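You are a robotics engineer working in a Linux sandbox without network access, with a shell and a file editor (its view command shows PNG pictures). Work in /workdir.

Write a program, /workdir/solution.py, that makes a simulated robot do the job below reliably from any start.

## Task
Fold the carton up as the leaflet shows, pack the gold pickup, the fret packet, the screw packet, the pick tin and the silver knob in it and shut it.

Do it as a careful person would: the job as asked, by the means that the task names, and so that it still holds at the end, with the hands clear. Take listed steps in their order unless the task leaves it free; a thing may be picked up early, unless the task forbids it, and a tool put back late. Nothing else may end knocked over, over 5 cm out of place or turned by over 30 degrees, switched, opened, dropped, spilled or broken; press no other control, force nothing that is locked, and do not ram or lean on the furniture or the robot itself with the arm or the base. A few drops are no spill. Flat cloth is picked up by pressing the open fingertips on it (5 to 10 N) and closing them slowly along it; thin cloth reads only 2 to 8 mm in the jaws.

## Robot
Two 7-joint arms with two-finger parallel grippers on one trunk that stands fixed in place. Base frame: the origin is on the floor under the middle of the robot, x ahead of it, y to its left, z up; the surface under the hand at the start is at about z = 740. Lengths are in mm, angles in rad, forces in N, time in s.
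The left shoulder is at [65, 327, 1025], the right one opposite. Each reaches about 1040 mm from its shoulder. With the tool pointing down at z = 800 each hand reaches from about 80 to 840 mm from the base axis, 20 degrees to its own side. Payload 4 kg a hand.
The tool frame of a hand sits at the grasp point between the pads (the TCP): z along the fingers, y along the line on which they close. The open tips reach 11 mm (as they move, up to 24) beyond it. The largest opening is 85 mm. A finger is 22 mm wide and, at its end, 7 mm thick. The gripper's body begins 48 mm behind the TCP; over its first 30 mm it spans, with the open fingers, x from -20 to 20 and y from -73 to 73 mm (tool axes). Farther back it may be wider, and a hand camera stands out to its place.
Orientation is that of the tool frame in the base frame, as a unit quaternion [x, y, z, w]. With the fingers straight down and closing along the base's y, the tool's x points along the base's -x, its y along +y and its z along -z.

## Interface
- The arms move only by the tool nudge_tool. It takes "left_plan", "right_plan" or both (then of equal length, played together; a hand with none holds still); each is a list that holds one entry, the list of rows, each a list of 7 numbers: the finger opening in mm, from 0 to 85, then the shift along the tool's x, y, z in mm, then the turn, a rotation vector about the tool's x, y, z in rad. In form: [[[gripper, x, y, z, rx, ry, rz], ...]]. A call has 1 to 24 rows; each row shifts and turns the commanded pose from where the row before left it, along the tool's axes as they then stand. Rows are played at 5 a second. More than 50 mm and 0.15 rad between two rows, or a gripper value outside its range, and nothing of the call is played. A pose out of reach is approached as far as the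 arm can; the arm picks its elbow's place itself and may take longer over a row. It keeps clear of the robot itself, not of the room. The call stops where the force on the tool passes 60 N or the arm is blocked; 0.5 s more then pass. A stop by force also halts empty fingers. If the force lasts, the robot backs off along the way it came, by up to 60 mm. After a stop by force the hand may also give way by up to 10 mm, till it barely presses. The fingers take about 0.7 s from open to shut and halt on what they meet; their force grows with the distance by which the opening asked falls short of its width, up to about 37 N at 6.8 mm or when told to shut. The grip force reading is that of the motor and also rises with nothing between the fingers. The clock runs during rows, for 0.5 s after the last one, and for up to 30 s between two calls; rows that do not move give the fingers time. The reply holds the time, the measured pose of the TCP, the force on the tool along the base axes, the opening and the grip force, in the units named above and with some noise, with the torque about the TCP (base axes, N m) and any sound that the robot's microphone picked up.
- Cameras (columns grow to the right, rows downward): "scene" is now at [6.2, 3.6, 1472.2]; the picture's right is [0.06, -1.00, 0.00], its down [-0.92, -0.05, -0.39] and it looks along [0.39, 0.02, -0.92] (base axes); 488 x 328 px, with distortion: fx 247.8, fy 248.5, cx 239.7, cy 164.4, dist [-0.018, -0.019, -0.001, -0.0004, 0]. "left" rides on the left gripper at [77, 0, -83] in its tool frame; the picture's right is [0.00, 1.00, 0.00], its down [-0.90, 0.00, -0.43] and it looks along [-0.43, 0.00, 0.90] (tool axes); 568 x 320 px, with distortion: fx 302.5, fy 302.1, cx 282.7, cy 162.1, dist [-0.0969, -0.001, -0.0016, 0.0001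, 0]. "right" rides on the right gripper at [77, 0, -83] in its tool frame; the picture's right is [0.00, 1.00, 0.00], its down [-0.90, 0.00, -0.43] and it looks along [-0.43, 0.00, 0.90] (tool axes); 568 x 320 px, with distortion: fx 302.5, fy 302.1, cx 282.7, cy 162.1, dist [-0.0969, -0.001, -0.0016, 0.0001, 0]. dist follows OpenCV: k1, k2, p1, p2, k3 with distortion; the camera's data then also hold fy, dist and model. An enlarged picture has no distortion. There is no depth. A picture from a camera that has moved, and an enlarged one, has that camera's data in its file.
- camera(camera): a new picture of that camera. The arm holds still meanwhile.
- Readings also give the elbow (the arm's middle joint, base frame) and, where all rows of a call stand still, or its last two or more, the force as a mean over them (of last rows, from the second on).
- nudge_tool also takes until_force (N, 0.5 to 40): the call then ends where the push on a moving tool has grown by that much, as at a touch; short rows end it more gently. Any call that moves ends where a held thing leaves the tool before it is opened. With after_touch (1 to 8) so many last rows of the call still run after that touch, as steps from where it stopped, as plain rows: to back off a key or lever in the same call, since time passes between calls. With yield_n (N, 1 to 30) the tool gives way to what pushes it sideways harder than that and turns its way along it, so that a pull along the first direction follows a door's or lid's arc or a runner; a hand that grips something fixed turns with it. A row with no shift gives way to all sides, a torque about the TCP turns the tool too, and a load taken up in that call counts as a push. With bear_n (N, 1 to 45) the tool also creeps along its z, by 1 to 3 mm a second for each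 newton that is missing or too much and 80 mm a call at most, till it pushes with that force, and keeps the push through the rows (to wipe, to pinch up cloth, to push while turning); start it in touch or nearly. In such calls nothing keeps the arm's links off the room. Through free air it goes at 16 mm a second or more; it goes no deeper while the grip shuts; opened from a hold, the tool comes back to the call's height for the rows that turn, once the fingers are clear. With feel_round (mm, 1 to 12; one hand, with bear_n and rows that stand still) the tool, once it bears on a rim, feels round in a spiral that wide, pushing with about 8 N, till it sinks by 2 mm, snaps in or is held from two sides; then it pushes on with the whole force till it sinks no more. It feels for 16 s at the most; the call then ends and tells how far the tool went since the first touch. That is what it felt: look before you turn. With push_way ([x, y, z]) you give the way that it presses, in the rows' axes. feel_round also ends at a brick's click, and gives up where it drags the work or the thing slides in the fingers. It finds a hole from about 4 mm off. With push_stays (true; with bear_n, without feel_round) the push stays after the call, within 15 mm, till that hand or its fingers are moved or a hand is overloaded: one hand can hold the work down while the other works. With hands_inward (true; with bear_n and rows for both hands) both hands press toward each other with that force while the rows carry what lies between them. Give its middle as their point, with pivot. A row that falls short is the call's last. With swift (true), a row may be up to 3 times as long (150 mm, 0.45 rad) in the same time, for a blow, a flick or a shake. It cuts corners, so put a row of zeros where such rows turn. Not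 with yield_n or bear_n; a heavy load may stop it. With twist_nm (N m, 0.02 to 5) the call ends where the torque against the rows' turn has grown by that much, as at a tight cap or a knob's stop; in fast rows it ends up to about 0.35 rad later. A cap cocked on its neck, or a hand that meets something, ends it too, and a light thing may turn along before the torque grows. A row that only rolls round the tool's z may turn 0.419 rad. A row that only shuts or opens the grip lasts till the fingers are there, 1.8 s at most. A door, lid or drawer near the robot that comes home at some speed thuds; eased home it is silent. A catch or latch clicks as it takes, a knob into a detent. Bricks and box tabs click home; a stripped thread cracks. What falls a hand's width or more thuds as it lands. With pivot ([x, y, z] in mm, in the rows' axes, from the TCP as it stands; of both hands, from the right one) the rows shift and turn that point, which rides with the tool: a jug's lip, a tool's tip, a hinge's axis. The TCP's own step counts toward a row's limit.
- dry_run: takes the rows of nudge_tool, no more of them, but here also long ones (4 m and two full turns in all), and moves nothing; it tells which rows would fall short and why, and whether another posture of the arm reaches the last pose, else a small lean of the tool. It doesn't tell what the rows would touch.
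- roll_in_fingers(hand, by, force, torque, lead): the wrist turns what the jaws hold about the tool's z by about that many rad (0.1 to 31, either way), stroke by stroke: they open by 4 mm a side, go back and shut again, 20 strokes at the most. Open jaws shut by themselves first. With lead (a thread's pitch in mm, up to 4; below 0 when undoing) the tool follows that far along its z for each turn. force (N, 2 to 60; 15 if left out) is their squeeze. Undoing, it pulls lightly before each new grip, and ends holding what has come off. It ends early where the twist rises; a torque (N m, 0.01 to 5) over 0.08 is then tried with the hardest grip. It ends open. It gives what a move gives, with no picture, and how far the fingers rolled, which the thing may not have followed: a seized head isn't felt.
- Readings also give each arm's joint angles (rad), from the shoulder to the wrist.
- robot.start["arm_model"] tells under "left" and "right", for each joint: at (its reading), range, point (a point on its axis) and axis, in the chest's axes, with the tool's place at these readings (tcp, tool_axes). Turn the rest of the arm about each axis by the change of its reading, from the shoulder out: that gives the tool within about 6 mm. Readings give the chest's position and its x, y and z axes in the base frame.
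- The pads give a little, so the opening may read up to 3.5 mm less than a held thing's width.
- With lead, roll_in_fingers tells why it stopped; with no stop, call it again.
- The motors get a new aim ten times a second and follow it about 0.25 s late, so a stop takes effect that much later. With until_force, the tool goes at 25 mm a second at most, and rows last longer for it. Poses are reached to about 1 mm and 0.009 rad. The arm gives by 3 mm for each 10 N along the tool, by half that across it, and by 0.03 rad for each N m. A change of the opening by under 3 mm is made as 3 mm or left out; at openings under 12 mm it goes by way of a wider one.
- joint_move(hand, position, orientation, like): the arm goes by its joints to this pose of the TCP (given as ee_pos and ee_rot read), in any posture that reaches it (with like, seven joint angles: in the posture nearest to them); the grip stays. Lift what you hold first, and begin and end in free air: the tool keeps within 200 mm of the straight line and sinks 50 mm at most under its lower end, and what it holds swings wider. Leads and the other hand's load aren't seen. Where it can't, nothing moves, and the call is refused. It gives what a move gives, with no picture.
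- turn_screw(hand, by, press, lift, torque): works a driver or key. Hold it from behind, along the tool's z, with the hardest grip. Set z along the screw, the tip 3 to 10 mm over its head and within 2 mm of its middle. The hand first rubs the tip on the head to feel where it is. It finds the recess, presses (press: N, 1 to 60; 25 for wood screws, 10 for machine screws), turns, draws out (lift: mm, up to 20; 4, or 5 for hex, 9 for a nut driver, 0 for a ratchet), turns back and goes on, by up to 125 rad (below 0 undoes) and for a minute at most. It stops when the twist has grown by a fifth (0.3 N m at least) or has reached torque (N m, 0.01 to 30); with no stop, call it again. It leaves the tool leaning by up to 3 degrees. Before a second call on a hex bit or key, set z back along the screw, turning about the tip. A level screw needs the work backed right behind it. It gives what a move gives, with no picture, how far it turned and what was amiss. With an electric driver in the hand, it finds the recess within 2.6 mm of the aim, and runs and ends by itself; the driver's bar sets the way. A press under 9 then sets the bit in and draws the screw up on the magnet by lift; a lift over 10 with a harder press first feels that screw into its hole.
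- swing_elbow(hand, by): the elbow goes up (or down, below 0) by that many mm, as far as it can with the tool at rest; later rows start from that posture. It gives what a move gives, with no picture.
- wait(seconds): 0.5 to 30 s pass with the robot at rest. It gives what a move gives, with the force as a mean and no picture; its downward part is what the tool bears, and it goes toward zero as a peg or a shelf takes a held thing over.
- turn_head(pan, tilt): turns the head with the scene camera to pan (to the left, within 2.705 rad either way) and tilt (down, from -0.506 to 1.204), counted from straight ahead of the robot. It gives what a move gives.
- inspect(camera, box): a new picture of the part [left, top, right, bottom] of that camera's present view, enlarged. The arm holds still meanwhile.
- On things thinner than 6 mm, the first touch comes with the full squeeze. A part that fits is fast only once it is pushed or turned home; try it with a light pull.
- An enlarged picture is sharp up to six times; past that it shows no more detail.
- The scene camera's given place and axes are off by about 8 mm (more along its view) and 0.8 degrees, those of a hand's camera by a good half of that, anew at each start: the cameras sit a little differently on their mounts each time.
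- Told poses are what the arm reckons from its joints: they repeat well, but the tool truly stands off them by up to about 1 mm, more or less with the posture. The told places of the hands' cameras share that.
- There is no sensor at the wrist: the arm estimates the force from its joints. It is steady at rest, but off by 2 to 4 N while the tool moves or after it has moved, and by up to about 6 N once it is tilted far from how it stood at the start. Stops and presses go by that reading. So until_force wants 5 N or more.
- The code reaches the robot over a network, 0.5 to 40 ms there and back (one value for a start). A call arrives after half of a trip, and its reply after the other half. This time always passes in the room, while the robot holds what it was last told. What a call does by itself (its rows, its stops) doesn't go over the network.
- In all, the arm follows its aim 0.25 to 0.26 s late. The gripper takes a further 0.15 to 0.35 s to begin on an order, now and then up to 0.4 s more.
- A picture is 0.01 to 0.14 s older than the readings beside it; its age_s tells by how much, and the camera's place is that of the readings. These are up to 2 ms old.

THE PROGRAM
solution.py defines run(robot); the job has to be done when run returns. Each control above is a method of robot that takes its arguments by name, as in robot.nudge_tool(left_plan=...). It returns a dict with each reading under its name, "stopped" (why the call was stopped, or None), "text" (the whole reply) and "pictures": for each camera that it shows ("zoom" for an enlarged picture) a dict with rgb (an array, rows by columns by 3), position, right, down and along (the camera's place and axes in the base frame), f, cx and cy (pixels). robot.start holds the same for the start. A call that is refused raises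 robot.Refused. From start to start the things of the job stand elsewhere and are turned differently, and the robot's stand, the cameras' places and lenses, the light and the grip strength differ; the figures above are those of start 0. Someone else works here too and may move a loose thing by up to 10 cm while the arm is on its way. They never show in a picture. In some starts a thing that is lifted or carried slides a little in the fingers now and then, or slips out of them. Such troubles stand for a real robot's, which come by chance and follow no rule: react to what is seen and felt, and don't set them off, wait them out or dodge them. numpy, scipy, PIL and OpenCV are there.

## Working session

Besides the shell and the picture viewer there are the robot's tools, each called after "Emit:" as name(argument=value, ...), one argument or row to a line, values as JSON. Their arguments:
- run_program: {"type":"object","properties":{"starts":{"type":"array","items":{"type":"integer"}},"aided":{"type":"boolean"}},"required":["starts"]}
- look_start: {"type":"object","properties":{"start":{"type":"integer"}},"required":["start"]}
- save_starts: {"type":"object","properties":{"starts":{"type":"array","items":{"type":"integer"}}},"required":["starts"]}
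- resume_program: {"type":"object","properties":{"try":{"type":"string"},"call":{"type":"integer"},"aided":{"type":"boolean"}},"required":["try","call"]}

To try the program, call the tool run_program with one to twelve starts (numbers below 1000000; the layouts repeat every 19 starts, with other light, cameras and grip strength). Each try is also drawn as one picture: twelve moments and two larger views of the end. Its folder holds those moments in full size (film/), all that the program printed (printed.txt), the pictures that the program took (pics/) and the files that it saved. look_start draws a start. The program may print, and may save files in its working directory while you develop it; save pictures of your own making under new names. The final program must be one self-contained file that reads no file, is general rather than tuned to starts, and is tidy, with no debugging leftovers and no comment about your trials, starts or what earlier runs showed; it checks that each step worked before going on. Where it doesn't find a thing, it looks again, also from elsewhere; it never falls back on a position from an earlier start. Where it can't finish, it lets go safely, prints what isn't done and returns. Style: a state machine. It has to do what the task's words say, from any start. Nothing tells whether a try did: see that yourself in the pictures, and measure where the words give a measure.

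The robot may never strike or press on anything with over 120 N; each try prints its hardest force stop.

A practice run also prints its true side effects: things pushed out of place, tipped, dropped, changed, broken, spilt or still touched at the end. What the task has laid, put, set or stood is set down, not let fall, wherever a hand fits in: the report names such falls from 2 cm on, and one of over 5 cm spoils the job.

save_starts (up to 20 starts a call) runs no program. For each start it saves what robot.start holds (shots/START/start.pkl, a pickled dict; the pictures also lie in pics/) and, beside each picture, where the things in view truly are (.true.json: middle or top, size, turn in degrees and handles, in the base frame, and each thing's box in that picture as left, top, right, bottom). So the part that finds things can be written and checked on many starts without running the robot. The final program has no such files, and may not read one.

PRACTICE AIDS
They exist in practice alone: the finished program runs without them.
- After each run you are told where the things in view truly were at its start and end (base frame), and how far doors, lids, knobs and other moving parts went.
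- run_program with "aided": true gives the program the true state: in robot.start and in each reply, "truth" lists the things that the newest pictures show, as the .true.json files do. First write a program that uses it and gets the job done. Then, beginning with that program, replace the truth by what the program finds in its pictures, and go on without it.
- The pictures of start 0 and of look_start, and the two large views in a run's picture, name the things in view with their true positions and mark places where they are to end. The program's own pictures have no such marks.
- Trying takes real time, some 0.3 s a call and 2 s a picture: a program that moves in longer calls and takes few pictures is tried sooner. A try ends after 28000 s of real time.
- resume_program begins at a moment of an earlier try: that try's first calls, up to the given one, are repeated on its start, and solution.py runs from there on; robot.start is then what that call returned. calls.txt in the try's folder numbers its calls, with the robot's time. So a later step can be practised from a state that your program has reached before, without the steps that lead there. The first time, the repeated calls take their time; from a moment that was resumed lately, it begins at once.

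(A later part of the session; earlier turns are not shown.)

```bash
cd /workdir; sed -n 1,290p src/g_job.py
```

```text
# ---------------------------------------------------------------- the job

SIDES = [h + " side" for h in HANDS]
FRONT_EARS = [h + " front ear" for h in HANDS]
BACK_EARS = [h + " back ear" for h in HANDS]
WINGS = [h + " wing" for h in HANDS]
FRONT = ["front wall", "wall top", "inner wall"]
LOCKED = {**dict.fromkeys(SIDES, 89.0), **dict.fromkeys(FRONT_EARS, 90.0), **dict(zip(FRONT, (90.0, 80.0, 100.0)))}
TABLE_CORNERS = np.array([[x, y, TABLE] for x in (190, 1000) for y in (-540, 540)])


class GiveUp(Exception):
    """The job can't be finished."""


class Job:
    """The state machine. A state looks, does one thing that is still due and names the next state."""

    def __init__(self, robot):
        self.arms = Arms(robot)
        self.eyes = Eyes(self.arms)
        self.frame, self.goal, self.table = None, None, None
        self.angles, self.springy, self.packed, self.mistaken = {}, set(), {}, []
        self.tries, self.clamping = {}, None

    def run(self, state):
        try:
            while state:
                try:
                    state = state()
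                except (Hitch, self.arms.robot.Refused) as hitch:
                    print(f"{state.__name__}: {hitch}")
                    self.attempt("recovering in " + state.__name__, 8)
                    self.withdraw()
        except GiveUp as reason:
            names = [s.__name__ for s in self.stages()]
            print(f"Gave up: {reason}. Not done: {', '.join(names[names.index(state.__name__):])}.")
        self.withdraw()

    def stages(self):
        return [self.survey, self.place_blank, self.calibrate, self.fold_sides, self.fold_ears, self.raise_front,
                self.lock_front, self.place_box, self.crease_lid, self.raise_lid, self.pack, self.shut]

    def attempt(self, what, limit):
        """Counts the tries at something, from 0."""
        self.tries[what] = self.tries.get(what, -1) + 1
        if self.tries[what] >= limit:
            raise GiveUp(f"{what} failed {limit} times")
        return self.tries[what]

    # -- getting out of the way and looking

    def withdraw(self):
        """Lets go and lifts both hands clear."""
        for _ in range(3):
            try:
                if self.clamping:
                    pose = self.arms.aim[self.clamping]
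                    self.arms.move(self.clamping, [pose.opened(min(85, self.arms.gap(self.clamping) + 14))] * 4)
                    self.clamping = None
                self.arms.go({h: [pose.drawn(40), pose.drawn(40).above(200)] for h, pose in self.arms.aim.items()
                              if pose.p[2] < TABLE + 200} or {"left": [self.arms.aim["left"]]})
                return
            except (Hitch, self.arms.robot.Refused):
                continue

    @staticmethod
    def far_pose(hand):
        return Frame(300, -450 * SIGN[hand]).pose([0, 0, 300])

    def near_pose(self, hand):
        x, y, _ = self.frame.place
        return Frame(min(x, 450), y + 230 if hand == "left" else min(y - 260, -70)).pose([0, 0, 190])

    def park(self, far=False):
        """Takes the hands out of the scene camera's view of the carton, or of the whole table."""
        ways = {}
        for hand, pose in self.arms.aim.items():
            goal = self.far_pose(hand) if far else self.near_pose(hand)
            if np.linalg.norm(pose.p - goal.p) > 20:
                clear = pose.above(215 if self.angles.get("back wall") else 125)
                ways[hand] = [clear, clear.shifted([0, -SIGN[hand] * 70, 20]), goal]
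        if ways:
            self.arms.go(ways)
        self.arms.sync(*(h for h in HANDS if np.linalg.norm(self.arms.lag(h)) > 4))

    def steady_panels(self):
        """The panels that lie flat or are locked, so that their outline tells the carton's place."""
        steady = []
        for name, panel in PANELS.items():
            if name not in self.springy and (not panel.parent or panel.parent in steady):
                steady.append(name)
        return steady

    def solids(self):
        return [self.frame.point(s) for s in slabs(self.angles)]

    def carton_view(self):
        corners = np.vstack(self.solids())
        return self.eyes.view(np.vstack([corners + [d, d, 0] for d in (-30, 30)]))

    def locate(self):
        """Finds the carton, near its last place or else anywhere, and gives the picture."""
        for retry in range(4):
            if retry or self.frame is None:
                self.park(far=True)
                self.eyes.turn_head((0.0, 0.0, 0.15, -0.15)[retry], 0.98)
                guess = self.frame.place if self.frame else np.array([450.0, 150.0, -90.0])
                swing = 40 if self.angles else 180
                place = search_carton(self.eyes.whole, self.angles, guess, guess[2] + np.arange(-swing, swing, 5.0))[0]
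                self.frame = Frame(*place)
            picture = self.carton_view()
            place, share = fit_outline([picture], self.frame.place, self.angles, self.steady_panels())
            if share > 0.5:
                self.frame = Frame(*place)
                return picture
        raise GiveUp("the carton can't be found")

    def look(self, *names):
        """Finds the carton again and measures these creases."""
        self.park()
        picture = self.locate()
        for name in names:
            if name in self.springy:
                self.angles[name] = self.measure(picture, name)

    def measure(self, picture, name):
        return measure_crease(picture, self.frame, self.angles, name)

    def in_box(self, point):
        x, y, _ = self.frame.local([*point[:2], TABLE])
        return self.angles.get("front wall") == LOCKED["front wall"] and abs(x) < SIDE_X and abs(y) < BASE_Y

    def sight(self, picture, allowed, least=0.55):
        def may_lie(point):
            return allowed(point) and all(np.linalg.norm(point[:2] - p) > 25 for p in self.mistaken)

        return find_items(picture, picture.cover(self.solids()), may_lie, least)

    def map_table(self):
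        """Finds the carton, the things to pack that are still on the table and whatever else is there."""
        self.park(far=True)
        self.locate()
        picture = self.eyes.view(TABLE_CORNERS, 2)
        edge = TableMap(picture, self.frame, self.angles, {}).edge
        items = self.sight(picture, lambda p: lookup(edge, p) > -10 and not self.in_box(p))
        self.table = TableMap(picture, self.frame, self.angles, items)

    # -- handling the card

    def pin(self, hand, point, lean, depth, first):
        """One hand presses the card to the table while the other comes to hover over its first pose."""
        def wide(h, pose):
            inward = max(0.0, 120 - SIGN[h] * self.frame.local(pose.p)[0])
            return pose.above(125).shifted(self.frame.vector(SIGN[h] * inward, 0, 0))

        down = [self.frame.poke(np.array([*point, CARD + z]), [0, 0, 1], lean) for z in (75, 12, *np.linspace(5, -depth, 5), -depth)]
        self.arms.go({hand: [wide(hand, down[0])] + down, OTHER[hand]: [wide(OTHER[hand], first), first.above(100)]})
        if self.arms.lag(hand)[2] > depth + 8:
            raise Hitch("the pinning finger stands on something")

    def take_up(self, name, press):
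        """Pins the card and brings a finger under a panel, flicking its edge up first if it lies flat."""
        edge, frame = EDGES[name], self.frame
        holder, load, under = OTHER[edge.hand], load_way(frame, name, press), under_way(frame, name)
        flat = self.angles.get(name, 0) < 25
        self.pin(holder, edge.pin, edge.pin_lean, 16, load[0] if flat else under[0])
        self.springy.add(name)
        if flat:
            pinned = self.arms.aim[holder]
            braced = pinned.shifted(frame.vector(*PANELS[name].outward, 0) * 6)
            self.arms.go({edge.hand: load, holder: [pinned] * 5 + [braced]})
            self.arms.move(edge.hand, flick_way(frame, name, press))
            self.arms.go({edge.hand: under, holder: [pinned]})
        else:
            self.arms.move(edge.hand, under)

    def crease(self, name, end, seconds):
        """Folds a panel well past where it is to stay, since card springs back."""
        retry = self.attempt("creasing the " + name, 6)
        hand = EDGES[name].hand
        self.take_up(name, (10, 12, 8)[retry % 3])
        self.arms.move(hand, arc_way(self.frame, name, [*np.linspace(20, end, int(end / 15)), end, end]))
        if seconds:
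            self.arms.wait(seconds)
        back = arc_way(self.frame, name, np.linspace(end, 0.5 * end - 5, 5)[1:])
        away = back[-1].shifted(self.frame.vector(*PANELS[name].outward, 0) * 14)
        self.arms.move(hand, back + [away, away.raised(60)])
        self.angles[name] = 0.55 * end

    def crease_ear(self, name, end, seconds):
        self.attempt("folding the " + name, 5)
        hand = name.split()[0]
        sx, sy = SIGN[hand], PANELS[name].outward[1]
        first = self.angles.get(name, 0) - 45
        way = ear_way(self.frame, sx, sy, [first, *np.linspace(first + 20, end, int((end - first) / 18)), end])
        self.pin(OTHER[hand], (-sx * 15, -sy * 22), (-sx * 18, -sy * 10), 9, way[0])
        self.springy.add(name)
        self.arms.move(hand, way)
        if seconds:
            self.arms.wait(seconds)
        back = ear_way(self.frame, sx, sy, [end - 20, 110, 90, 70, 58])
        self.arms.move(hand, back + [back[-1].raised(70)])
        self.angles[name] = 0.53 * end

    def drag_blank(self, goal):
        """Two fingers draw the blank over the table. It lags behind them, so they go a little farther."""
        start = self.frame.place
        move = 1.2 * (goal - start)

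        def finger(hand, u, z):
            frame = Frame(*(start[:2] + u * move[:2]), -90 + (u - 0.5) * move[2])
            return frame.pose([SIGN[hand] * 88, 0, z], (SIGN[hand] * 8, 0))

        slide = np.linspace(0, 1, int(travel(move) / 5) + 3)
        self.arms.go({h: [finger(h, 0, z) for z in (110, 60, 14, 7, 2, -1)] + [finger(h, u, -1) for u in slide]
                      + [finger(h, 1, -1), finger(h, 1, 60)] for h in HANDS})
        self.frame = Frame(*goal)

    def pull_box(self, goal):
        """The right hand slides the box over the table by its front wall."""
        self.arms.move("right", [over_front(self.frame, 0, z, 40) for z in (130, 75, 75, 25)])
        self.clamping = "right"
        self.arms.move("right", [over_front(self.frame, 0, 25, 5)] * 4)
        if not 5.5 < self.arms.gap("right") < 16:
            raise Hitch("the jaws missed the front wall")
        self.frame = Frame(*goal)
        self.arms.move("right", [over_front(self.frame, 0, 25, 5)] * 2, step=12)
        self.arms.move("right", [over_front(self.frame, 0, z, 40) for z in (25, 25, 25, 25, 100)])
        self.clamping = None

    def bring(self, site, mover, longest):
        """Does one step toward having the carton at a fit place, and tells whether it is there."""
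        self.attempt("placing the carton", 30)
        self.map_table()
        route = Route(self.table, site, self.goal)
        self.goal = route.goal
        blocking = [self.table.items[name] for name in route.in_the_way()]
        if blocking:
            self.set_aside(self.choose(blocking), route.swept())
            return False
        miss = self.goal - self.frame.place
        if np.hypot(*miss[:2]) < 7 and abs(miss[2]) < 2.5:
            self.goal = None
            del self.tries["placing the carton"]
            return True
        mover(route.leg(longest))
        return False

    # -- handling the things to pack

    def choose(self, items):
        cost, grasp = min((best_grasp(self.table, item) for item in items), key=lambda option: option[0])
        if cost > 300:
            raise Hitch("no way to grasp the " + " or the ".join(item.name for item in items))
        return grasp

    def pick(self, grasp):
        """Looks at a thing from close by, grips it and lifts it. Gives the grasp as it was made."""
        name, arms = grasp.item.name, self.arms
        self.attempt("taking the " + name, 10)
        hover = grasp.pose().raised(80).opened(85)
        arms.move("right", [hover.above(260), hover])
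        picture = self.eyes.shoot("right")
        seen = self.sight(picture, lambda p: np.linalg.norm(p[:2] - grasp.item.place[:2]) < 130).get(name)
        if seen is None or np.linalg.norm(seen.place[:2] - grasp.item.place[:2]) > 30:
            if name == "silver knob" and self.tries["taking the " + name] % 2:
                self.mistaken.append(grasp.item.place[:2])
            raise Hitch(f"the {name} is no longer where it was seen")
        swing = wrap(seen.place[2] - grasp.item.place[2], -90, 180) if not seen.round else 0
        if abs(swing) > 15 or seen.size != grasp.item.size:
            grasp = self.choose([seen])
        else:
            grasp = grasp._replace(item=seen, yaw=grasp.yaw + swing)
        pose = grasp.pose()
        arms.move("right", [pose.raised(80), pose.raised(45), pose.raised(32)])
        if arms.move("right", [pose, pose], step=10, until_force=9) and arms.measured("right").p[2] > pose.p[2] + 5:
            raise Hitch(f"a finger met something beside the {name}")
        self.clamping = "right"
        arms.move("right", [pose.opened(grasp.width - 9)] * 5)
        self.check_hold(grasp)
        arms.move("right", [arms.aim["right"].raised(dz) for dz in (15, 70)], carrying=True)
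        return grasp

    def check_hold(self, grasp):
        if not -4.5 < self.arms.gap("right") - grasp.width < 5:
            raise Hitch(f"the {grasp.item.name} isn't in the jaws")

    def set_down(self, grasp, via, pose):
```

```bash
cd /workdir; sed -n 290,560p src/g_job.py; cat dev/aid.py
```

```text
    def set_down(self, grasp, via, pose):
        """Carries the held thing over these poses to its place and lets go once it rests there."""
        arms, squeeze = self.arms, grasp.width - 9
        arms.move("right", [p.opened(squeeze) for p in (*via, pose.raised(70))], carrying=True)
        self.check_hold(grasp)
        arms.move("right", [pose.opened(squeeze)] * 2, step=12, carrying=True, until_force=8)
        self.check_hold(grasp)
        rest = arms.aim["right"].opened(min(85, grasp.width + 7))
        arms.move("right", [rest] * 4 + [rest.raised(25), rest.raised(110)])
        self.clamping = None

    def set_aside(self, grasp, needed):
        """Moves a thing to a free place within easy reach."""
        spot = free_spot(self.table, grasp, needed)
        grasp = self.pick(grasp)
        self.set_down(grasp, [], grasp.pose(spot, floor=0.3))

    def slot(self, item):
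        """The thing's own place in the box, or the nearest one that is free."""
        own = np.array(KINDS[item.name].slot, float)
        half = np.array(item.size[:2]) / 2
        limit = [74, 51] - half
        spots = np.mgrid[-limit[0] - 5:limit[0] + 6:2, 2 - limit[1]:limit[1] + 1:2].reshape(2, -1).T
        spots = np.vstack([own, spots])
        cost = np.linalg.norm(spots - own, axis=1)
        for other in self.packed.values():
            corners = self.frame.local(other.solid())[:, :2]
            for span, weight in ((half + 1, 3.0), ([half[0] + 15, TIP_HALF_WIDTH], 2.0)):
                overlap = np.minimum(spots + span, corners.max(0)) - np.maximum(spots - span, corners.min(0))
                cost += weight * np.clip(overlap, 0, None).prod(1)
        return self.frame.point([*spots[cost.argmin()], 0])

    def look_in_box(self):
        """Notes what the hand's camera sees in the box."""
        pose = self.frame.pose([0, -25, 150], gap=85)
        now = self.arms.aim["right"]
        side = [] if self.in_box(now.p) else [self.frame.pose([220, -25, 220], gap=85)]
        self.arms.move("right", side + [pose])
        return self.sight(self.eyes.shoot("right"), self.in_box, 0.35)

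    # -- the states

    def survey(self):
        for hand in HANDS:
            self.arms.jump(hand, self.far_pose(hand))
        self.locate()
        self.frame = Frame(*self.frame.place[:2], wrap(self.frame.place[2], -270))
        return self.place_blank

    def place_blank(self):
        return self.calibrate if self.bring(BLANK_SITE, self.drag_blank, 90) else self.place_blank

    def calibrate(self):
        """The blank serves as a target: first for the right hand's camera, then for the scene camera."""
        self.attempt("calibrating the cameras", 4)
        self.locate()
        before, pictures = self.frame.place, []
        for x, y, roll in ((0, -70, 0), (-50, 30, -90), (40, 110, -180)):
            pose = self.frame.pose([x, y, 215], roll=roll, gap=85)
            while pose.stretch("right") > MOST_STRETCH - 10:
                pose = pose.shifted(5 * unit([*(SHOULDER["right"] - pose.p)[:2], 0]))
            self.arms.move("right", [pose, pose])
            pictures.append(self.eyes.shoot("right"))
        self.park()
        scene = self.locate()
        if travel(self.frame.place - before) > 3:
            return self.place_blank
        place, _ = fit_outline(pictures, before, {}, spans=(25, 12))
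        place, share = fit_outline(pictures, place, {}, free_mount=True, spans=(12, 5, 3, 3))
        _, scene_share = fit_outline([scene], place, {}, free_place=False, free_mount=True, spans=(28, 12, 5, 3))
        if share < 0.3 or scene_share < 0.5:
            for camera in self.eyes.cameras.values():
                camera.mount = np.zeros(6)
            return self.calibrate
        self.frame = Frame(*place)
        return self.fold_sides

    def fold_sides(self):
        self.look(*SIDES)
        for name in SIDES:
            angle = self.angles.get(name, 0)
            if angle < 82:
                self.crease(name, 152 if angle < 60 else 162, 10)
                return self.fold_sides
        return self.fold_ears

    def ear_due(self, names):
        """Folds one ear that doesn't stand far enough in. The back ones have to clear the back wall."""
        for name in names:
            angle, back = self.angles.get(name, 0), name in BACK_EARS
            if angle < (88 if back else 68):
                self.crease_ear(name, 168 if back else 158, (15 if angle > 60 else 6) if back else 3 * (angle > 45))
                return True
        return False

    def fold_ears(self):
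        self.look(*SIDES, *FRONT_EARS, *BACK_EARS)
        fresh = [name for name in BACK_EARS if self.angles.get(name, 0) < 60]
        return self.fold_ears if self.ear_due(fresh + FRONT_EARS) else self.raise_front

    def raise_front(self):
        self.look(*FRONT)
        if self.angles.get("front wall", 0) > 25:
            return self.lock_front
        retry = self.attempt("raising the front wall", 6)
        self.take_up("inner wall", (10, 12, 8)[retry % 3])
        self.springy.update(FRONT)
        way = front_way(self.frame)
        self.arms.move("right", way, step=25)
        self.arms.wait(2)
        self.arms.move("right", way[:3:-1] + [way[3].shifted(self.frame.vector(0, -15, 0)), way[3].raised(60)])
        self.angles.update(zip(FRONT, (45, 20, 10)))
        return self.raise_front

    def roll_front(self):
        """Rolls the inner wall over the ears and pinches it home, low down, since its tabs drag on the base."""
        frame, arms, edge = self.frame, self.arms, EDGES["inner wall"]
        way = roll_way(frame, self.angles["inner wall"] > 25)
        self.pin("left", edge.pin, edge.pin_lean, 14, way[0])
        arms.move("right", way[:2])
        arms.move("right", way[2:], step=12)
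        self.clamping = "right"
        arms.move("right", [over_front(frame, 20, 9, 0)] * 6)
        for _ in range(3):
            if arms.gap("right") > 11:
                arms.move("right", [over_front(frame, 20, 10, 0, rock) for rock in (8, 8, -8, -8, 0, 0)])
        arms.move("right", [over_front(frame, 20, 10, 30)] * 4 + [over_front(frame, 20, 80, 30)])
        self.clamping = None
        arms.move("left", [frame.pose([-25, 50, 70], (-12, 25)), frame.pose([-110, 50, 130], (-12, 10))])

    def lock_front(self):
        """Closes the double wall and presses its tabs into the base until both have clicked."""
        self.look(*FRONT)
        if self.angles["front wall"] < 25:
            return self.raise_front
        if self.angles["front wall"] < 78:
            self.attempt("rolling the front wall", 5)
            self.roll_front()
            return self.lock_front
        for x in (0, -55, 55, 0):
            if self.arms.heard.count("click") < 2:
                depth = self.attempt("locking the front wall", 12) // 2
                self.arms.move("right", [self.frame.pose([x, -64, z], roll=-90)
                                         for z in (80, 80, 60, 54, 48, 43, 38 - depth, 38 - depth, 80)])
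        self.angles.update(LOCKED)
        self.springy -= set(SIDES + FRONT_EARS + FRONT)
        return self.place_box

    def place_box(self):
        return self.crease_lid if self.bring(BOX_SITE, self.pull_box, 200) else self.place_box

    def crease_lid(self):
        """Wings and flap get their creases while the table still backs the lid."""
        self.look(*BACK_EARS, *WINGS, "flap")
        if self.ear_due(BACK_EARS):
            return self.crease_lid
        for name in WINGS:
            angle = self.angles.get(name, 0)
            if angle < 88:
                self.crease(name, 165, 5 if angle < 60 else 15)
                return self.crease_lid
        if self.angles.get("flap", 0) < 25:
            # A flap that is only half folded springs against the front wall and so keeps the lid shut.
            self.crease("flap", 100, 0)
            return self.crease_lid
        return self.raise_lid

    def raise_lid(self):
        self.look("back wall", "lid")
        frame, arms, back = self.frame, self.arms, self.angles.get("back wall", 0)
        if back > 40:
            return self.pack
        self.attempt("raising the back wall", 5)
        wing = frame.pose([-WING_X + 1, 185, 13], (4, 25))
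        self.pin("right", (45, -20), (15, -12), 12, wing.opened(30).raised(50))
        self.springy.update(("back wall", "lid"))
        if back < 12:
            arms.move("left", [wing.opened(30).raised(50)] + [wing.opened(30)] * 2)
            self.clamping = "left"
            arms.move("left", [wing] * 3 + [with_back_wall(frame, wing, a) for a in np.linspace(8, 62, 8)])
            arms.wait(2)
            arms.move("left", [with_back_wall(frame, wing.opened(30).raised(dz), 62) for dz in (0, 0, 0, 60)])
            self.clamping = None
        else:
            arms.move("left", [frame.pose([-170, 200, 190])])
        self.angles.update({"back wall": 49, "lid": 10})
        sweep = behind_lid(frame, -30, range(14, 63, 8), 22, 0)
        arms.move("left", [frame.pose([-100, 200, 190]), frame.pose([-60, 285, 150], (0, 2)),
                           frame.pose([-30, 285, 25], (0, 10))], step=40)
        sweep += [on_lid(frame, -30, b, c, 22, 0) for b, c in ((62, 15), (70, 18), (78, 21), (85, 22))]
        arms.move("left", sweep, step=25)
        arms.wait(6)
        arms.move("left", sweep[:1:-1] + [frame.pose([-90, 235, 90], (0, 8)), frame.pose([-190, 225, 110])])
        return self.raise_lid

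    def pack(self):
        self.attempt("packing", 30)
        self.map_table()
        outside = self.table.items
        self.packed = {name: item for name, item in self.packed.items() if name not in outside}
        missing = [name for name in KINDS if name not in self.packed and name not in outside]
        if missing:
            self.packed.update({n: item for n, item in self.look_in_box().items() if n not in outside})
        if len(self.packed) == len(KINDS):
            return self.shut
        if not outside:
            retry = self.attempt("finding the " + " and the ".join(missing), 5)
            self.mistaken = []
            self.eyes.turn_head((-0.3, 0.3)[retry % 2], (0.98, 0.85)[retry // 2 % 2])
            return self.pack
        grasp = self.choose(outside.values())
        if not grasp.upright:
            self.set_aside(grasp, cv2.dilate(footprint(self.table.solids), np.ones((21, 21), np.uint8)))
            return self.pack
        grasp = self.pick(grasp)
        spot, yaw = self.slot(grasp.item), self.frame.place[2]
        beside = grasp.pose(self.frame.point([max(190, self.frame.local(self.arms.aim["right"].p)[0]), -10, 0]), yaw, 73)
        self.set_down(grasp, [beside], grasp.pose(spot, yaw, CARD + 0.3))
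        self.packed[grasp.item.name] = grasp.item._replace(place=np.r_[spot[:2], yaw])
        self.packed.update({n: item for n, item in self.look_in_box().items() if n in self.packed})
        return self.pack

    def shut(self):
        self.look("back wall", "lid")
        if self.angles["back wall"] > 80 and abs(self.angles["lid"] - 90) < 8:
            return None
        self.attempt("shutting the lid", 5)
        frame, arms = self.frame, self.arms

        def stop(y, z):
            return frame.poke(np.array([0, y, z]), [0, -1, 0], (12, -12))

        def push(*stations):
            return [on_lid(frame, -20, back, lid, lean, 90) for back, lid, lean in stations]

        # The right finger keeps the box from sliding while the left one brings the lid over.
        sweep = behind_lid(frame, -20, (38, 46, 54, 62), 24, 90)
        arms.go({"left": [frame.pose([-190, 235, 110], (0, 8), 90), frame.pose([-20, 240, 90], (0, 15), 90), sweep[0]],
                 "right": [stop(-80, 120), stop(-76, 20), stop(-BASE_Y - MID, 15)]})
        arms.move("left", sweep[1:] + push((62, 12, 25), (75, 16, 25), (88, 22, 28), (90, 33, 30), (90, 43, 30)), step=25)
        arms.move("right", [stop(-85, 20), stop(-105, 150)])
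        arms.move("left", push((90, 52, 32), (90, 60, 35)), step=20)

        # The right finger takes the lid over by its flap, so that the left hand can go astride the hinge.
        arms.move("right", [on_flap(frame, 60, 45, 20), on_flap(frame, 60, 50), on_flap(frame, 60, 62)], step=20)
        arms.move("left", [arms.aim["left"].drawn(30)] + [astride_lid(frame, 60, 10).drawn(30)] * 3
                  + [astride_lid(frame, 60, back) for back in (8, 4, 0)])

        # The flap is bent in behind the front wall and the lid is lowered onto it.
        bends = list(zip((70, 80, 90, 98, 106), (0.9, 1.7, 2.6, 3.3, 4.0)))
        arms.go({"right": [on_flap(frame, 60, flap, shift=d) for flap, d in bends],
                 "left": [astride_lid(frame, 60, -0.7 * d) for _, d in bends]})
        arms.go({"right": [on_flap(frame, lid, 106, shift=4) for lid in (64, 68, 71, 74)],
                 "left": [astride_lid(frame, lid, -3) for lid in (64, 68, 71, 74)]})
        arms.go({"right": [rear_edge(frame, y, z) for y, z in ((-51, 55), (-53, 54), (-53, 54))],
                 "left": [astride_lid(frame, lid, -3) for lid in (78, 82, 82)]})
        arms.go({"right": [rear_edge(frame, -62, 57), rear_edge(frame, -80, 60), rear_edge(frame, -85, 115)],
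                 "left": [astride_lid(frame, 82)]})
        arms.move("left", [astride_lid(frame, lid) for lid in (85, 88, 91, 93, 93)])
        off = astride_lid(frame, 86, 6)
        arms.move("left", [off, off.drawn(60), frame.pose([-200, 90, 200], roll=90)])
        self.angles.update({"back wall": 89, "lid": 91, "flap": 88, **dict.fromkeys(WINGS + BACK_EARS, 92)})
        arms.wait(5)
        return self.shut


def run(robot):
    job = Job(robot)
    job.run(job.survey)


# ======== development aid (never part of the final program)
import pickle as _pickle, json as _json, time as _time, traceback as _tb
np.set_printoptions(precision=1, suppress=True, linewidth=200)
_T = {}; _seen = {}; _LOG = open("log.txt", "w"); _REC = open("rec.jsonl", "w"); _N = [0]; _ST = open("states.pkl", "wb"); _JOB = []
def _log(*a): print(*a, file=_LOG, flush=True)
def _nm(n): return n.replace("carton ", "").replace("lid wing", "wing").replace("lid flap", "flap")
def _ab(n): return "".join(w[0] for w in n.split()).upper()
def _ang(): return " ".join(f"{_ab(_nm(n))}={t['now']:.0f}" for n, t in sorted(_seen.items()) if abs(t.get("now", 0)) > 1.5)
_call = Arms.call
def _c(self, name, **kw):
    r = _call(self, name, **kw); _N[0] += 1
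    if r.get("truth") and r.get("pictures"):
        _seen.clear()
        for t in r["truth"]:
            if t["name"] in KINDS and t["name"] in _T and np.linalg.norm(np.subtract(t["centre"], _T[t["name"]]["centre"])) > 3: _log("   moved", t["name"], _T[t["name"]]["centre"], "->", t["centre"], "tilt", t["tilt"])
            _T[t["name"]] = t; _seen[t["name"]] = t
    if r.get("pictures"):
        j = _JOB[0]; cam = j.eyes.cameras[kw["camera"]]
        print(_json.dumps(dict(n=_N[0], call=name, kw=kw, state=_JOB[1:], truth=r.get("truth"), mount=cam.mount.tolist(), green=None if cam.green is None else cam.green.tolist(),
              place=j.frame.place.tolist() if j.frame else None, angles={k: float(v) for k, v in j.angles.items()}, springy=sorted(j.springy))), file=_REC, flush=True)
    where = lambda: " < ".join(f"{f.name}:{f.lineno}" for f in _tb.extract_stack()[::-1] if f.name not in ("_c", "<lambda>", "go", "move", "w", "run", "<module>") and "solution" in f.filename)[:60]
    if r.get("stopped"): _log("   STOP", _N[0], where(), r["stopped"][:110])
    for l in r.get("text", "").splitlines():
        if any(w in l.lower() for w in ("heard", "short by")): _log("   >", _N[0], where(), l[:200])
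    if name == "nudge_tool":
        for h in HANDS:
            q = np.degrees(r[h + "_joint angles"])
            if (abs(q) > [168, 120, 168, 143, 168, 113, 170]).any() or q[3] < 10: _log("   joints", _N[0], where(), h, q.round())
        F = {h: np.linalg.norm(r[h + "_ft_force"]) for h in HANDS}
        if max(F.values()) > 36: _log("   force", _N[0], where(), {h: round(f) for h, f in F.items()})
    return r
Arms.call = _c
def _wrap(n):
    f = getattr(Job, n)
    def w(self):
        _JOB[:] = [self, n]; _log(f"== {n} call {_N[0]} t={self.arms.reply['t']:.0f}")
        _pickle.dump((_N[0], n, dict(place=self.frame.place if self.frame else None, goal=self.goal, angles=self.angles, springy=self.springy, packed={k: tuple(v) for k, v in self.packed.items()},
                     cams={k: (c.mount, c.green) for k, c in self.eyes.cameras.items()}, gaps={h: p.gap for h, p in self.arms.aim.items()})), _ST); _ST.flush()
        if n in STOP_AT: raise StopIteration
        try: return f(self)
        except Hitch as h: _log("   HITCH", h); raise
    w.__name__ = n; setattr(Job, n, w)
for _n in "survey place_blank calibrate fold_sides fold_ears raise_front lock_front place_box crease_lid raise_lid pack shut".split(): _wrap(_n)
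_fit = fit_outline
def fit_outline(pictures, place, angles, *a, **k):
    p, share = _fit(pictures, place, angles, *a, **k); c = _T.get("carton")
    _log(f"   fit {p} share {share:.2f}", "" if not c else f"err {np.array([*(p[:2] - c['centre'][:2]), wrap(p[2] - c['yaw'])])} tilt {c['tilt']} | {_ang()}")
    return p, share
_meas = Job.measure
def _true(name):
    S = {_nm(n): t for n, t in _seen.items()}
    if "now" in S.get(name, {}): return S[name]["now"]
    c = _T["carton"]; F = Frame(*c["centre"][:2], c["yaw"])
    for child, parent, s in (("wall top", "front wall", -1), ("inner wall", "front wall", -1), ("lid", "back wall", 1)):
        if name == parent and child in S:
            _, y, z = F.local(S[child]["pivot"]); a = np.degrees(np.arctan2(z - 1.4, s * y - BASE_Y))
            return a - (7 if child == "inner wall" and a > 20 else 0)
def _m(self, picture, name):
    t = _true(name)
    v = _meas(self, picture, name) if "measure_crease" in globals() else None
    _log(f"      {name}: seen {v if v is None else round(v)} true {t if t is None else round(t)}")
    return v if v is not None and not USE_TRUTH else t if t is not None else v if v is not None else self.angles.get(name, 0)
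Job.measure = _m
_find = find_items
def find_items(picture, *a, **k):
    found = _find(picture, *a, **k)
    _log("   items", " | ".join(f"{n.split()[0]} {f.match:.2f} " + (str(f.place[:2] - _T[n]["centre"][:2]) if n in _T else str(f.place)) + ("TIPPED" if f.size != KINDS[n].size else "") for n, f in found.items()))
    return found
_pick = Job.pick
def _p(self, g): _log("   pick", g.item.name, g.item.place, f"yaw {g.yaw:.0f}", g.lean, g.width, g.gap); return _pick(self, g)
Job.pick = _p
_route = Route.__init__
def _r(self, *a): _route(self, *a); _log("   route", self.goal, len(self.way), f"unfit {self.unfitness(self.goal):.1f} risk {self.risk(self.way).max():.0f}", self.in_the_way())
Route.__init__ = _r
def _peek(arms, tag, box=None):
    if not _T: return
    j = _JOB[0]
    if box is None: arms.call("camera", camera="scene")
    else: j.eyes.view(j.frame.point(np.array(box[:3]) + box[3] * np.array([[1, 1, 0], [-1, -1, 0], [1, -1, 0], [-1, 1, 0]])))
    L = lambda h: f"{h[0]}: F{j.frame.R.T @ arms.reply[h + '_ft_force']} lag{j.frame.R.T @ arms.lag(h)} g{arms.gap(h):.0f}"
    _log("   peek", _N[0], tag, _ang(), _T["carton"]["centre"], _T["carton"]["yaw"], *(L(h) for h in HANDS if arms.aim[h].p[2] < TABLE + 120))
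RESUME = None
def _restore(robot):
    n, name, s = RESUME; _N[0] = n
    if "left_ee_pos" not in robot.start: robot.start = robot.wait(seconds=0.5); _N[0] += 1
    j = Job(robot); _JOB[:] = [j, name]; j.frame = Frame(*s["place"]); j.goal = s["goal"]; j.angles = s["angles"]; j.springy = set(s["springy"]); j.packed = {k: Item(*v) for k, v in s["packed"].items()}
    for k, (m, g) in s["cams"].items(): j.eyes.cameras[k].mount = np.array(m); j.eyes.cameras[k].green = None if g is None else np.array(g, np.float32)
    for h, g in s["gaps"].items(): j.arms.aim[h] = j.arms.aim[h].opened(g)
    j.eyes.whole = j.eyes.shoot("scene")
    return j, getattr(j, name)
STOP_AT = ()
def _main(j, state): j.run(state)
USE_TRUTH = True
_run = run
def run(robot):
    t0 = _time.time()
    try: _main(*_restore(robot)) if RESUME else _run(robot)
    except StopIteration: pass
    j = _JOB[0]
    _peek(j.arms, "end"); print(f"{_time.time() - t0:.0f}s", _ang(), {k: v for k, v in j.tries.items() if v and not k.startswith(("pack", "plac"))})
```

```bash
cd /workdir; for s in 9 4; do echo "#### $s"; awk '/== raise_front/{f=1} f' runs/045_start$s/log.txt | cut -c1-200 | head -60; done
```

```text
#### 9
== raise_front call 81 t=181
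   fit [452.9 144.1 -87.1] share 0.91 err [-2.1  0.1 -0.1] tilt 0 | LBE=96 LFE=78 LS=82 RBE=95 RFE=78 RS=81
== raise_front call 89 t=198
   fit [454.2 143.8 -86.9] share 1.00 err [-2.8  0.8  0.1] tilt 0 | IW=9 LBE=96 LFE=78 LS=79 RBE=95 RFE=78 RS=79
      front wall: seen None true 47
      wall top: seen None true None
      inner wall: seen None true 9
== lock_front call 91 t=202
   fit [454.3 143.9 -86.9] share 1.00 err [-2.7  0.9  0.1] tilt 0 | IW=9 LBE=96 LFE=78 LS=79 RBE=95 RFE=78 RS=79
      front wall: seen None true 47
      wall top: seen None true None
      inner wall: seen None true 9
   STOP 96 roll_front:1417 < lock_front:1434 stopped in row 24 (right hand): the held thing left the tool; the commanded pose is now the measured one
   STOP 98 roll_front:1419 < lock_front:1434 stopped in row 3 (right hand): the held thing left the tool; the commanded pose is now the measured one
== lock_front call 101 t=224
   fit [455.6 144.3 -87.4] share 0.99 err [-2.4  0.3 -0.4] tilt 0 | IW=68 LBE=96 LFE=85 LS=87 RBE=95 RFE=84 RS=86 WT=30
      front wall: seen None true 51
      wall top: seen None true 30
      inner wall: seen None true 68
   STOP 111 roll_front:1423 < lock_front:1434 stopped in row 3 (right hand): the held thing left the tool; the commanded pose is now the measured one
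== lock_front call 113 t=253
   fit [452.6 144.9 -88.6] share 1.00 err [-2.4 -0.1 -0.6] tilt 0 | IW=76 LBE=96 LFE=85 LS=87 RBE=95 RFE=84 RS=86 WT=22
      front wall: seen None true 51
      wall top: seen None true 22
      inner wall: seen None true 76
   STOP 120 roll_front:1422 < lock_front:1434 stopped in row 7 (right hand): the held thing left the tool; the commanded pose is now the measured one
== lock_front call 123 t=277
   fit [451.7 144.7 -88.9] share 1.00 err [-2.3 -0.3  0.1] tilt 0 | IW=76 LBE=96 LFE=85 LS=87 RBE=95 RFE=84 RS=86 WT=26
      front wall: seen None true 52
      wall top: seen None true 26
      inner wall: seen None true 76
   STOP 129 roll_front:1419 < lock_front:1434 stopped in row 3 (right hand): the held thing left the tool; the commanded pose is now the measured one
== lock_front call 132 t=299
   fit [451.9 145.5 -89. ] share 0.99 err [-2.1  0.5  0. ] tilt 0 | IW=76 LBE=96 LFE=85 LS=87 RBE=95 RFE=84 RS=86 WT=28
      front wall: seen None true 52
      wall top: seen None true 28
      inner wall: seen None true 76
   STOP 137 roll_front:1417 < lock_front:1434 stopped in row 18 (right hand): the held thing left the tool; the commanded pose is now the measured one
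== lock_front call 141 t=321
   fit [452.6 146.4 -89. ] share 1.00 err [-2.4  0.4  0. ] tilt 0 | IW=76 LBE=96 LFE=85 LS=87 RBE=95 RFE=84 RS=86 WT=29
      front wall: seen None true 51
      wall top: seen None true 29
      inner wall: seen None true 76
   peek 145 end IW=76 LBE=96 LFE=85 LS=87 RBE=95 RFE=84 RS=86 WT=29 [455.0, 146.0, 741.0] -89.0
#### 4
== raise_front call 232 t=448
   fit [483.2 168.5 -93.3] share 0.91 err [-0.8  0.5 -0.3] tilt 0 | LBE=96 LFE=75 LS=84 RBE=96 RFE=77 RS=81
== raise_front call 240 t=466
   fit [484.3 168.3 -93.4] share 1.00 err [-0.7  0.3 -0.4] tilt 0 | LBE=96 LFE=75 LS=84 RBE=96 RFE=77 RS=81 WT=3
      front wall: seen None true 0
      wall top: seen None true 3
      inner wall: seen None true None
== raise_front call 249 t=487
   fit [485.2 168.  -93.3] share 1.00 err [-0.8  0.  -0.3] tilt 0 | IW=5 LBE=96 LFE=78 LS=78 RBE=96 RFE=78 RS=78 WT=25
      front wall: seen None true 51
      wall top: seen None true 25
      inner wall: seen None true 5
== lock_front call 251 t=491
   fit [485.1 168.2 -93.4] share 0.99 err [-0.9  0.2 -0.4] tilt 0 | IW=5 LBE=96 LFE=78 LS=78 RBE=96 RFE=78 RS=78 WT=25
      front wall: seen None true 51
      wall top: seen None true 25
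      inner wall: seen None true 5
   STOP 256 roll_front:1417 < lock_front:1434 stopped in row 23 (right hand): the held thing left the tool; the commanded pose is now the measured one
== lock_front call 260 t=513
   fit [484.9 168.6 -93.4] share 0.99 err [-1.1 -0.4 -0.4] tilt 0 | IW=65 LBE=96 LFE=84 LS=86 RBE=96 RFE=83 RS=85 WT=30
      front wall: seen None true 51
      wall top: seen None true 30
      inner wall: seen None true 65
   STOP 269 roll_front:1422 < lock_front:1434 stopped in row 5 (right hand): the held thing left the tool; the commanded pose is now the measured one
== lock_front call 272 t=543
   fit [485.3 169.  -93.7] share 0.99 err [-0.7 -0.  -0.7] tilt 0 | IW=72 LBE=96 LFE=84 LS=86 RBE=96 RFE=83 RS=85 WT=30
      front wall: seen None true 52
      wall top: seen None true 30
      inner wall: seen None true 72
   STOP 277 roll_front:1417 < lock_front:1434 stopped in row 20 (right hand): the held thing left the tool; the commanded pose is now the measured one
== lock_front call 281 t=566
   fit [486.2 170.2 -93.9] share 1.00 err [-0.8  0.2  0.1] tilt 0 | IW=72 LBE=96 LFE=84 LS=86 RBE=96 RFE=83 RS=85 WT=31
      front wall: seen None true 51
      wall top: seen None true 31
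      inner wall: seen None true 72
   STOP 286 roll_front:1417 < lock_front:1434 stopped in row 20 (right hand): the held thing left the tool; the commanded pose is now the measured one
== lock_front call 290 t=588
   fit [486.9 170.9 -94.1] share 1.00 err [-1.1 -0.1 -0.1] tilt 0 | IW=72 LBE=95 LFE=84 LS=86 RBE=96 RFE=83 RS=85 WT=31
      front wall: seen None true 51
      wall top: seen None true 31
      inner wall: seen None true 72
   STOP 295 roll_front:1417 < lock_front:1434 stopped in row 20 (right hand): the held thing left the tool; the commanded pose is now the measured one
== lock_front call 299 t=612
   fit [488.6 171.5 -94.3] share 0.99 err [-0.4 -0.5 -0.3] tilt 0 | IW=72 LBE=95 LFE=84 LS=86 RBE=96 RFE=83 RS=85 WT=31
      front wall: seen None true 52
      wall top: seen None true 31
      inner wall: seen None true 72
   peek 303 end IW=72 LBE=95 LFE=84 LS=86 RBE=96 RFE=83 RS=85 WT=31 [489.0, 172.0, 741.0] -94.0
```

```bash
cd /workdir; for s in 14 13; do echo "#### $s"; awk '/== raise_front/{f=1} f' runs/045_start$s/log.txt | grep -v "items\|route" | cut -c1-190 | head -64; done
```

```text
#### 14
== raise_front call 88 t=193
   fit [465.2 175.7 -87.3] share 0.93 err [-0.8 -0.3 -0.3] tilt 0 | LBE=96 LFE=77 LS=82 RBE=98 RFE=79 RS=83
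== raise_front call 96 t=211
   fit [467.1 175.  -86.9] share 0.99 err [-0.9 -0.   0.1] tilt 0 | IW=6 LBE=96 LFE=77 LS=77 RBE=98 RFE=79 RS=78 WT=30
      front wall: seen None true 52
      wall top: seen None true 30
      inner wall: seen None true 6
== lock_front call 98 t=215
   fit [467.2 174.8 -86.8] share 0.99 err [-0.8 -0.2  0.2] tilt 0 | IW=6 LBE=96 LFE=77 LS=77 RBE=98 RFE=79 RS=78 WT=30
      front wall: seen None true 52
      wall top: seen None true 30
      inner wall: seen None true 6
   STOP 103 roll_front:1417 < lock_front:1434 stopped in row 24 (right hand): the held thing left the tool; the commanded pose is now the measured one
== lock_front call 108 t=237
   fit [468.  174.8 -86.9] share 1.00 err [-1.  -0.2  0.1] tilt 0 | FW=90 IW=101 LBE=96 LFE=90 LS=90 RBE=98 RFE=90 RS=89 WT=78
      front wall: seen None true 90
      wall top: seen None true 78
      inner wall: seen None true 101
   > 111 lock_front:1439 heard: click, click
== place_box call 111 t=245
   joints 112 park:1092 < map_table:1150 < bring:1243 < place_box:1446 right [ 62. -24.  62. 109.  21.  83. 175.]
   fit [468.5 174.  -86.8] share 1.00 err [-0.5 -1.   0.2] tilt 0 | LFE=90 LS=90
== place_box call 121 t=265
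   fit [398.8 174.6 -90.6] share 1.00 err [-0.2 -0.4  0.4] tilt 0 | LFE=90 LS=90
== crease_lid call 127 t=268
   joints 128 park:1092 < look:1129 < crease_lid:1450 right [170. -34. 113. 101.  33.  69. 113.]
   fit [398.8 174.5 -90.6] share 1.00 err [-0.2 -0.5  0.4] tilt 0 | FW=89 IW=94 LBE=96 LFE=90 LS=90 RBE=98 RFE=90 RS=89 WT=85
      left back ear: seen None true 96
      right back ear: seen None true 98
   > 130 pin:1166 < take_up:1175 < crease:1190 < crease_lid:1456 right hand out of reach, approached as far as the arm can: row 8 (row 8: joint 1 at its end (1 is at the shoulder); short by 
   joints 130 pin:1166 < take_up:1175 < crease:1190 < crease_lid:1456 right [175. -74.  95.  83.  74.  61. 102.]
   > 131 take_up:1180 < crease:1190 < crease_lid:1456 right hand out of reach, approached as far as the arm can: row 6 (row 6: joint 1 at its end (1 is at the shoulder); short by 5.0 mm and 
   joints 131 take_up:1180 < crease:1190 < crease_lid:1456 right [175. -76.  92.  83.  77.  64. 101.]
   joints 132 take_up:1181 < crease:1190 < crease_lid:1456 right [175. -76.  92.  83.  77.  64. 101.]
   joints 133 take_up:1182 < crease:1190 < crease_lid:1456 right [175. -76.  92.  83.  77.  64. 101.]
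   joints 134 crease:1191 < crease_lid:1456 right [175. -76.  92.  83.  77.  64. 101.]
   joints 136 crease:1196 < crease_lid:1456 right [175. -76.  92.  83.  77.  64. 101.]
== crease_lid call 136 t=293
   fit [398.6 174.5 -90.7] share 1.00 err [-0.4 -0.5  0.3] tilt 0 | IW=94 LBE=96 LFE=90 LS=90 RBE=98 RFE=90 RS=89 WT=85
      left back ear: seen None true 96
      right back ear: seen None true 98
      left wing: seen None true 0
   > 139 pin:1166 < take_up:1175 < crease:1190 < crease_lid:1456 right hand out of reach, approached as far as the arm can: row 8 (row 8: joint 1 at its end (1 is at the shoulder); short by 
   joints 139 pin:1166 < take_up:1175 < crease:1190 < crease_lid:1456 right [175. -76.  93.  84.  77.  63. 100.]
   > 140 take_up:1180 < crease:1190 < crease_lid:1456 right hand out of reach, approached as far as the arm can: row 6 (row 6: joint 1 at its end (1 is at the shoulder); short by 5.0 mm and 
   joints 140 take_up:1180 < crease:1190 < crease_lid:1456 right [175. -76.  92.  84.  78.  64. 100.]
   joints 141 take_up:1181 < crease:1190 < crease_lid:1456 right [175. -76.  92.  84.  78.  64. 100.]
   joints 142 take_up:1182 < crease:1190 < crease_lid:1456 right [175. -76.  92.  84.  78.  64. 100.]
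   joints 143 crease:1191 < crease_lid:1456 right [175. -76.  92.  84.  78.  64. 100.]
   joints 145 crease:1196 < crease_lid:1456 right [175. -76.  92.  84.  78.  64. 100.]
== crease_lid call 145 t=315
   fit [398.8 174.5 -90.7] share 1.00 err [-0.2 -0.5  0.3] tilt 0 | IW=94 LBE=96 LFE=90 LS=90 RBE=98 RFE=90 RS=89 WT=85
      left back ear: seen None true 96
      right back ear: seen None true 98
      left wing: seen None true None
   > 148 pin:1166 < take_up:1175 < crease:1190 < crease_lid:1456 right hand out of reach, approached as far as the arm can: row 3 (row 3: joint 1 at its end (1 is at the shoulder); short by 
   joints 148 pin:1166 < take_up:1175 < crease:1190 < crease_lid:1456 right [175. -66.  91.  84.  65.  89. 100.]
   HITCH the pinning finger stands on something
   joints 149 withdraw:1069 right [175. -61.  91.  81.  61.  91. 103.]
== crease_lid call 149 t=320
   fit [398.8 174.4 -90.7] share 0.99 err [-0.2 -0.6  0.3] tilt 0 | FW=89 IW=94 RBE=98 RFE=90 RS=89 WT=85
      left back ear: seen None true None
      right back ear: seen None true 98
      left wing: seen None true None
#### 13
== raise_front call 179 t=361
   fit [467.5 175.3 -88.3] share 0.93 err [-0.5  0.3 -0.3] tilt 0 | LBE=96 LFE=78 LS=82 RBE=96 RFE=78 RS=83
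== raise_front call 187 t=378
   fit [468.7 174.5 -88.1] share 1.00 err [-1.3 -0.5 -0.1] tilt 0 | LBE=96 LFE=78 LS=82 RBE=96 RFE=78 RS=83
      front wall: seen None true 0
      wall top: seen None true None
      inner wall: seen None true None
== raise_front call 196 t=401
   fit [469.6 174.4 -88.1] share 1.00 err [-1.4 -0.6 -0.1] tilt 0 | IW=2 LBE=95 LFE=79 LS=80 RBE=96 RFE=79 RS=80 WT=30
      front wall: seen None true 51
      wall top: seen None true 30
      inner wall: seen None true 2
== lock_front call 198 t=405
   fit [469.5 174.4 -88.1] share 1.00 err [-1.5 -0.6 -0.1] tilt 0 | IW=2 LBE=95 LFE=79 LS=80 RBE=96 RFE=79 RS=80 WT=30
      front wall: seen None true 51
      wall top: seen None true 30
      inner wall: seen None true 2
   STOP 203 roll_front:1417 < lock_front:1434 stopped in row 24 (right hand): the held thing left the tool; the commanded pose is now the measured one
== lock_front call 208 t=428
   fit [470.1 173.  -88. ] share 1.00 err [-0.9 -1.  -0. ] tilt 0 | IW=102 LBE=95 LFE=90 LS=90 RBE=96 RFE=90 RS=90 WT=76
      front wall: seen None true 90
      wall top: seen None true 76
      inner wall: seen None true 102
   > 211 lock_front:1439 heard: click, click
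== place_box call 211 t=437
   joints 212 park:1092 < map_table:1150 < bring:1243 < place_box:1446 right [ 63. -24.  63. 109.  21.  83. 175.]
   fit [470.8 173.4 -88.1] share 1.00 err [-0.2 -0.6 -0.1] tilt 0 | FW=89 IW=97 LBE=95 LFE=90 LS=90 WT=82
== place_box call 221 t=455
   fit [398.7 173.8 -87.8] share 1.00 err [-0.3 -0.2  0.2] tilt 0 | FW=89 IW=97 LBE=95 LFE=90 LS=90 WT=82
== crease_lid call 227 t=459
   joints 228 park:1092 < look:1129 < crease_lid:1450 right [170. -33. 114. 101.  32.  68. 115.]
   fit [398.8 173.7 -87.8] share 1.00 err [-0.2 -0.3  0.2] tilt 0 | IW=97 LBE=95 LFE=90 LS=90 RBE=96 RFE=90 RS=90 WT=82
      left back ear: seen None true 95
      right back ear: seen None true 96
   > 230 pin:1166 < take_up:1175 < crease:1190 < crease_lid:1456 right hand out of reach, approached as far as the arm can: row 7 (row 7: joint 1 at its end (1 is at the shoulder); short by 
   joints 230 pin:1166 < take_up:1175 < crease:1190 < crease_lid:1456 right [175. -75.  93.  81.  73.  63. 106.]
   > 231 take_up:1180 < crease:1190 < crease_lid:1456 right hand out of reach, approached as far as the arm can: row 6 (row 6: joint 1 at its end (1 is at the shoulder); short by 6.0 mm and 
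   joints 231 take_up:1180 < crease:1190 < crease_lid:1456 right [175. -75.  94.  81.  73.  63. 106.]
   joints 232 take_up:1181 < crease:1190 < crease_lid:1456 right [175. -75.  94.  81.  73.  63. 106.]
   joints 233 take_up:1182 < crease:1190 < crease_lid:1456 right [175. -75.  94.  81.  73.  63. 106.]
   joints 234 crease:1191 < crease_lid:1456 right [175. -75.  94.  81.  73.  63. 106.]
   joints 236 crease:1196 < crease_lid:1456 right [175. -75.  94.  81.  73.  63. 106.]
== crease_lid call 236 t=483
   fit [398.9 173.7 -87.9] share 0.99 err [-0.1 -0.3  0.1] tilt 0 | IW=97 LBE=95 LFE=90 LS=90 RBE=96 RFE=90 RS=90 WT=82
      left back ear: seen None true 95
      right back ear: seen None true 96
      left wing: seen None true 0
   > 239 pin:1166 < take_up:1175 < crease:1190 < crease_lid:1456 right hand out of reach, approached as far as the arm can: row 7 (row 7: joint 1 at its end (1 is at the shoulder); short by 
   joints 239 pin:1166 < take_up:1175 < crease:1190 < crease_lid:1456 right [175. -75.  94.  81.  73.  63. 107.]
   > 240 take_up:1180 < crease:1190 < crease_lid:1456 right hand out of reach, approached as far as the arm can: row 6 (row 6: joint 1 at its end (1 is at the shoulder); short by 6.0 mm and 
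   joints 240 take_up:1180 < crease:1190 < crease_lid:1456 right [175. -76.  92.  81.  75.  64. 106.]
   joints 241 take_up:1181 < crease:1190 < crease_lid:1456 right [175. -76.  92.  81.  75.  64. 106.]
   joints 242 take_up:1182 < crease:1190 < crease_lid:1456 right [175. -76.  92.  81.  75.  64. 106.]
   joints 243 crease:1191 < crease_lid:1456 right [175. -76.  92.  81.  75.  64. 106.]
   joints 245 crease:1196 < crease_lid:1456 right [175. -76.  92.  81.  75.  64. 106.]
== crease_lid call 245 t=503
   fit [398.8 173.8 -87.9] share 0.99 err [-0.2 -0.2  0.1] tilt 0 | LBE=95 LFE=90 LS=90 RBE=96 RFE=90 RS=90 WT=82
      left back ear: seen None true 95
      right back ear: seen None true 96
      left wing: seen None true 0
   > 248 pin:1166 < take_up:1175 < crease:1190 < crease_lid:1456 right hand out of reach, approached as far as the arm can: row 7 (row 7: joint 1 at its end (1 is at the shoulder); short by 
   joints 248 pin:1166 < take_up:1175 < crease:1190 < crease_lid:1456 right [175. -76.  93.  81.  74.  63. 106.]
   > 249 take_up:1180 < crease:1190 < crease_lid:1456 right hand out of reach, approached as far as the arm can: row 6 (row 6: joint 1 at its end (1 is at the shoulder); short by 5.0 mm and 
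   joints 249 take_up:1180 < crease:1190 < crease_lid:1456 right [175. -76.  92.  81.  75.  64. 106.]
```

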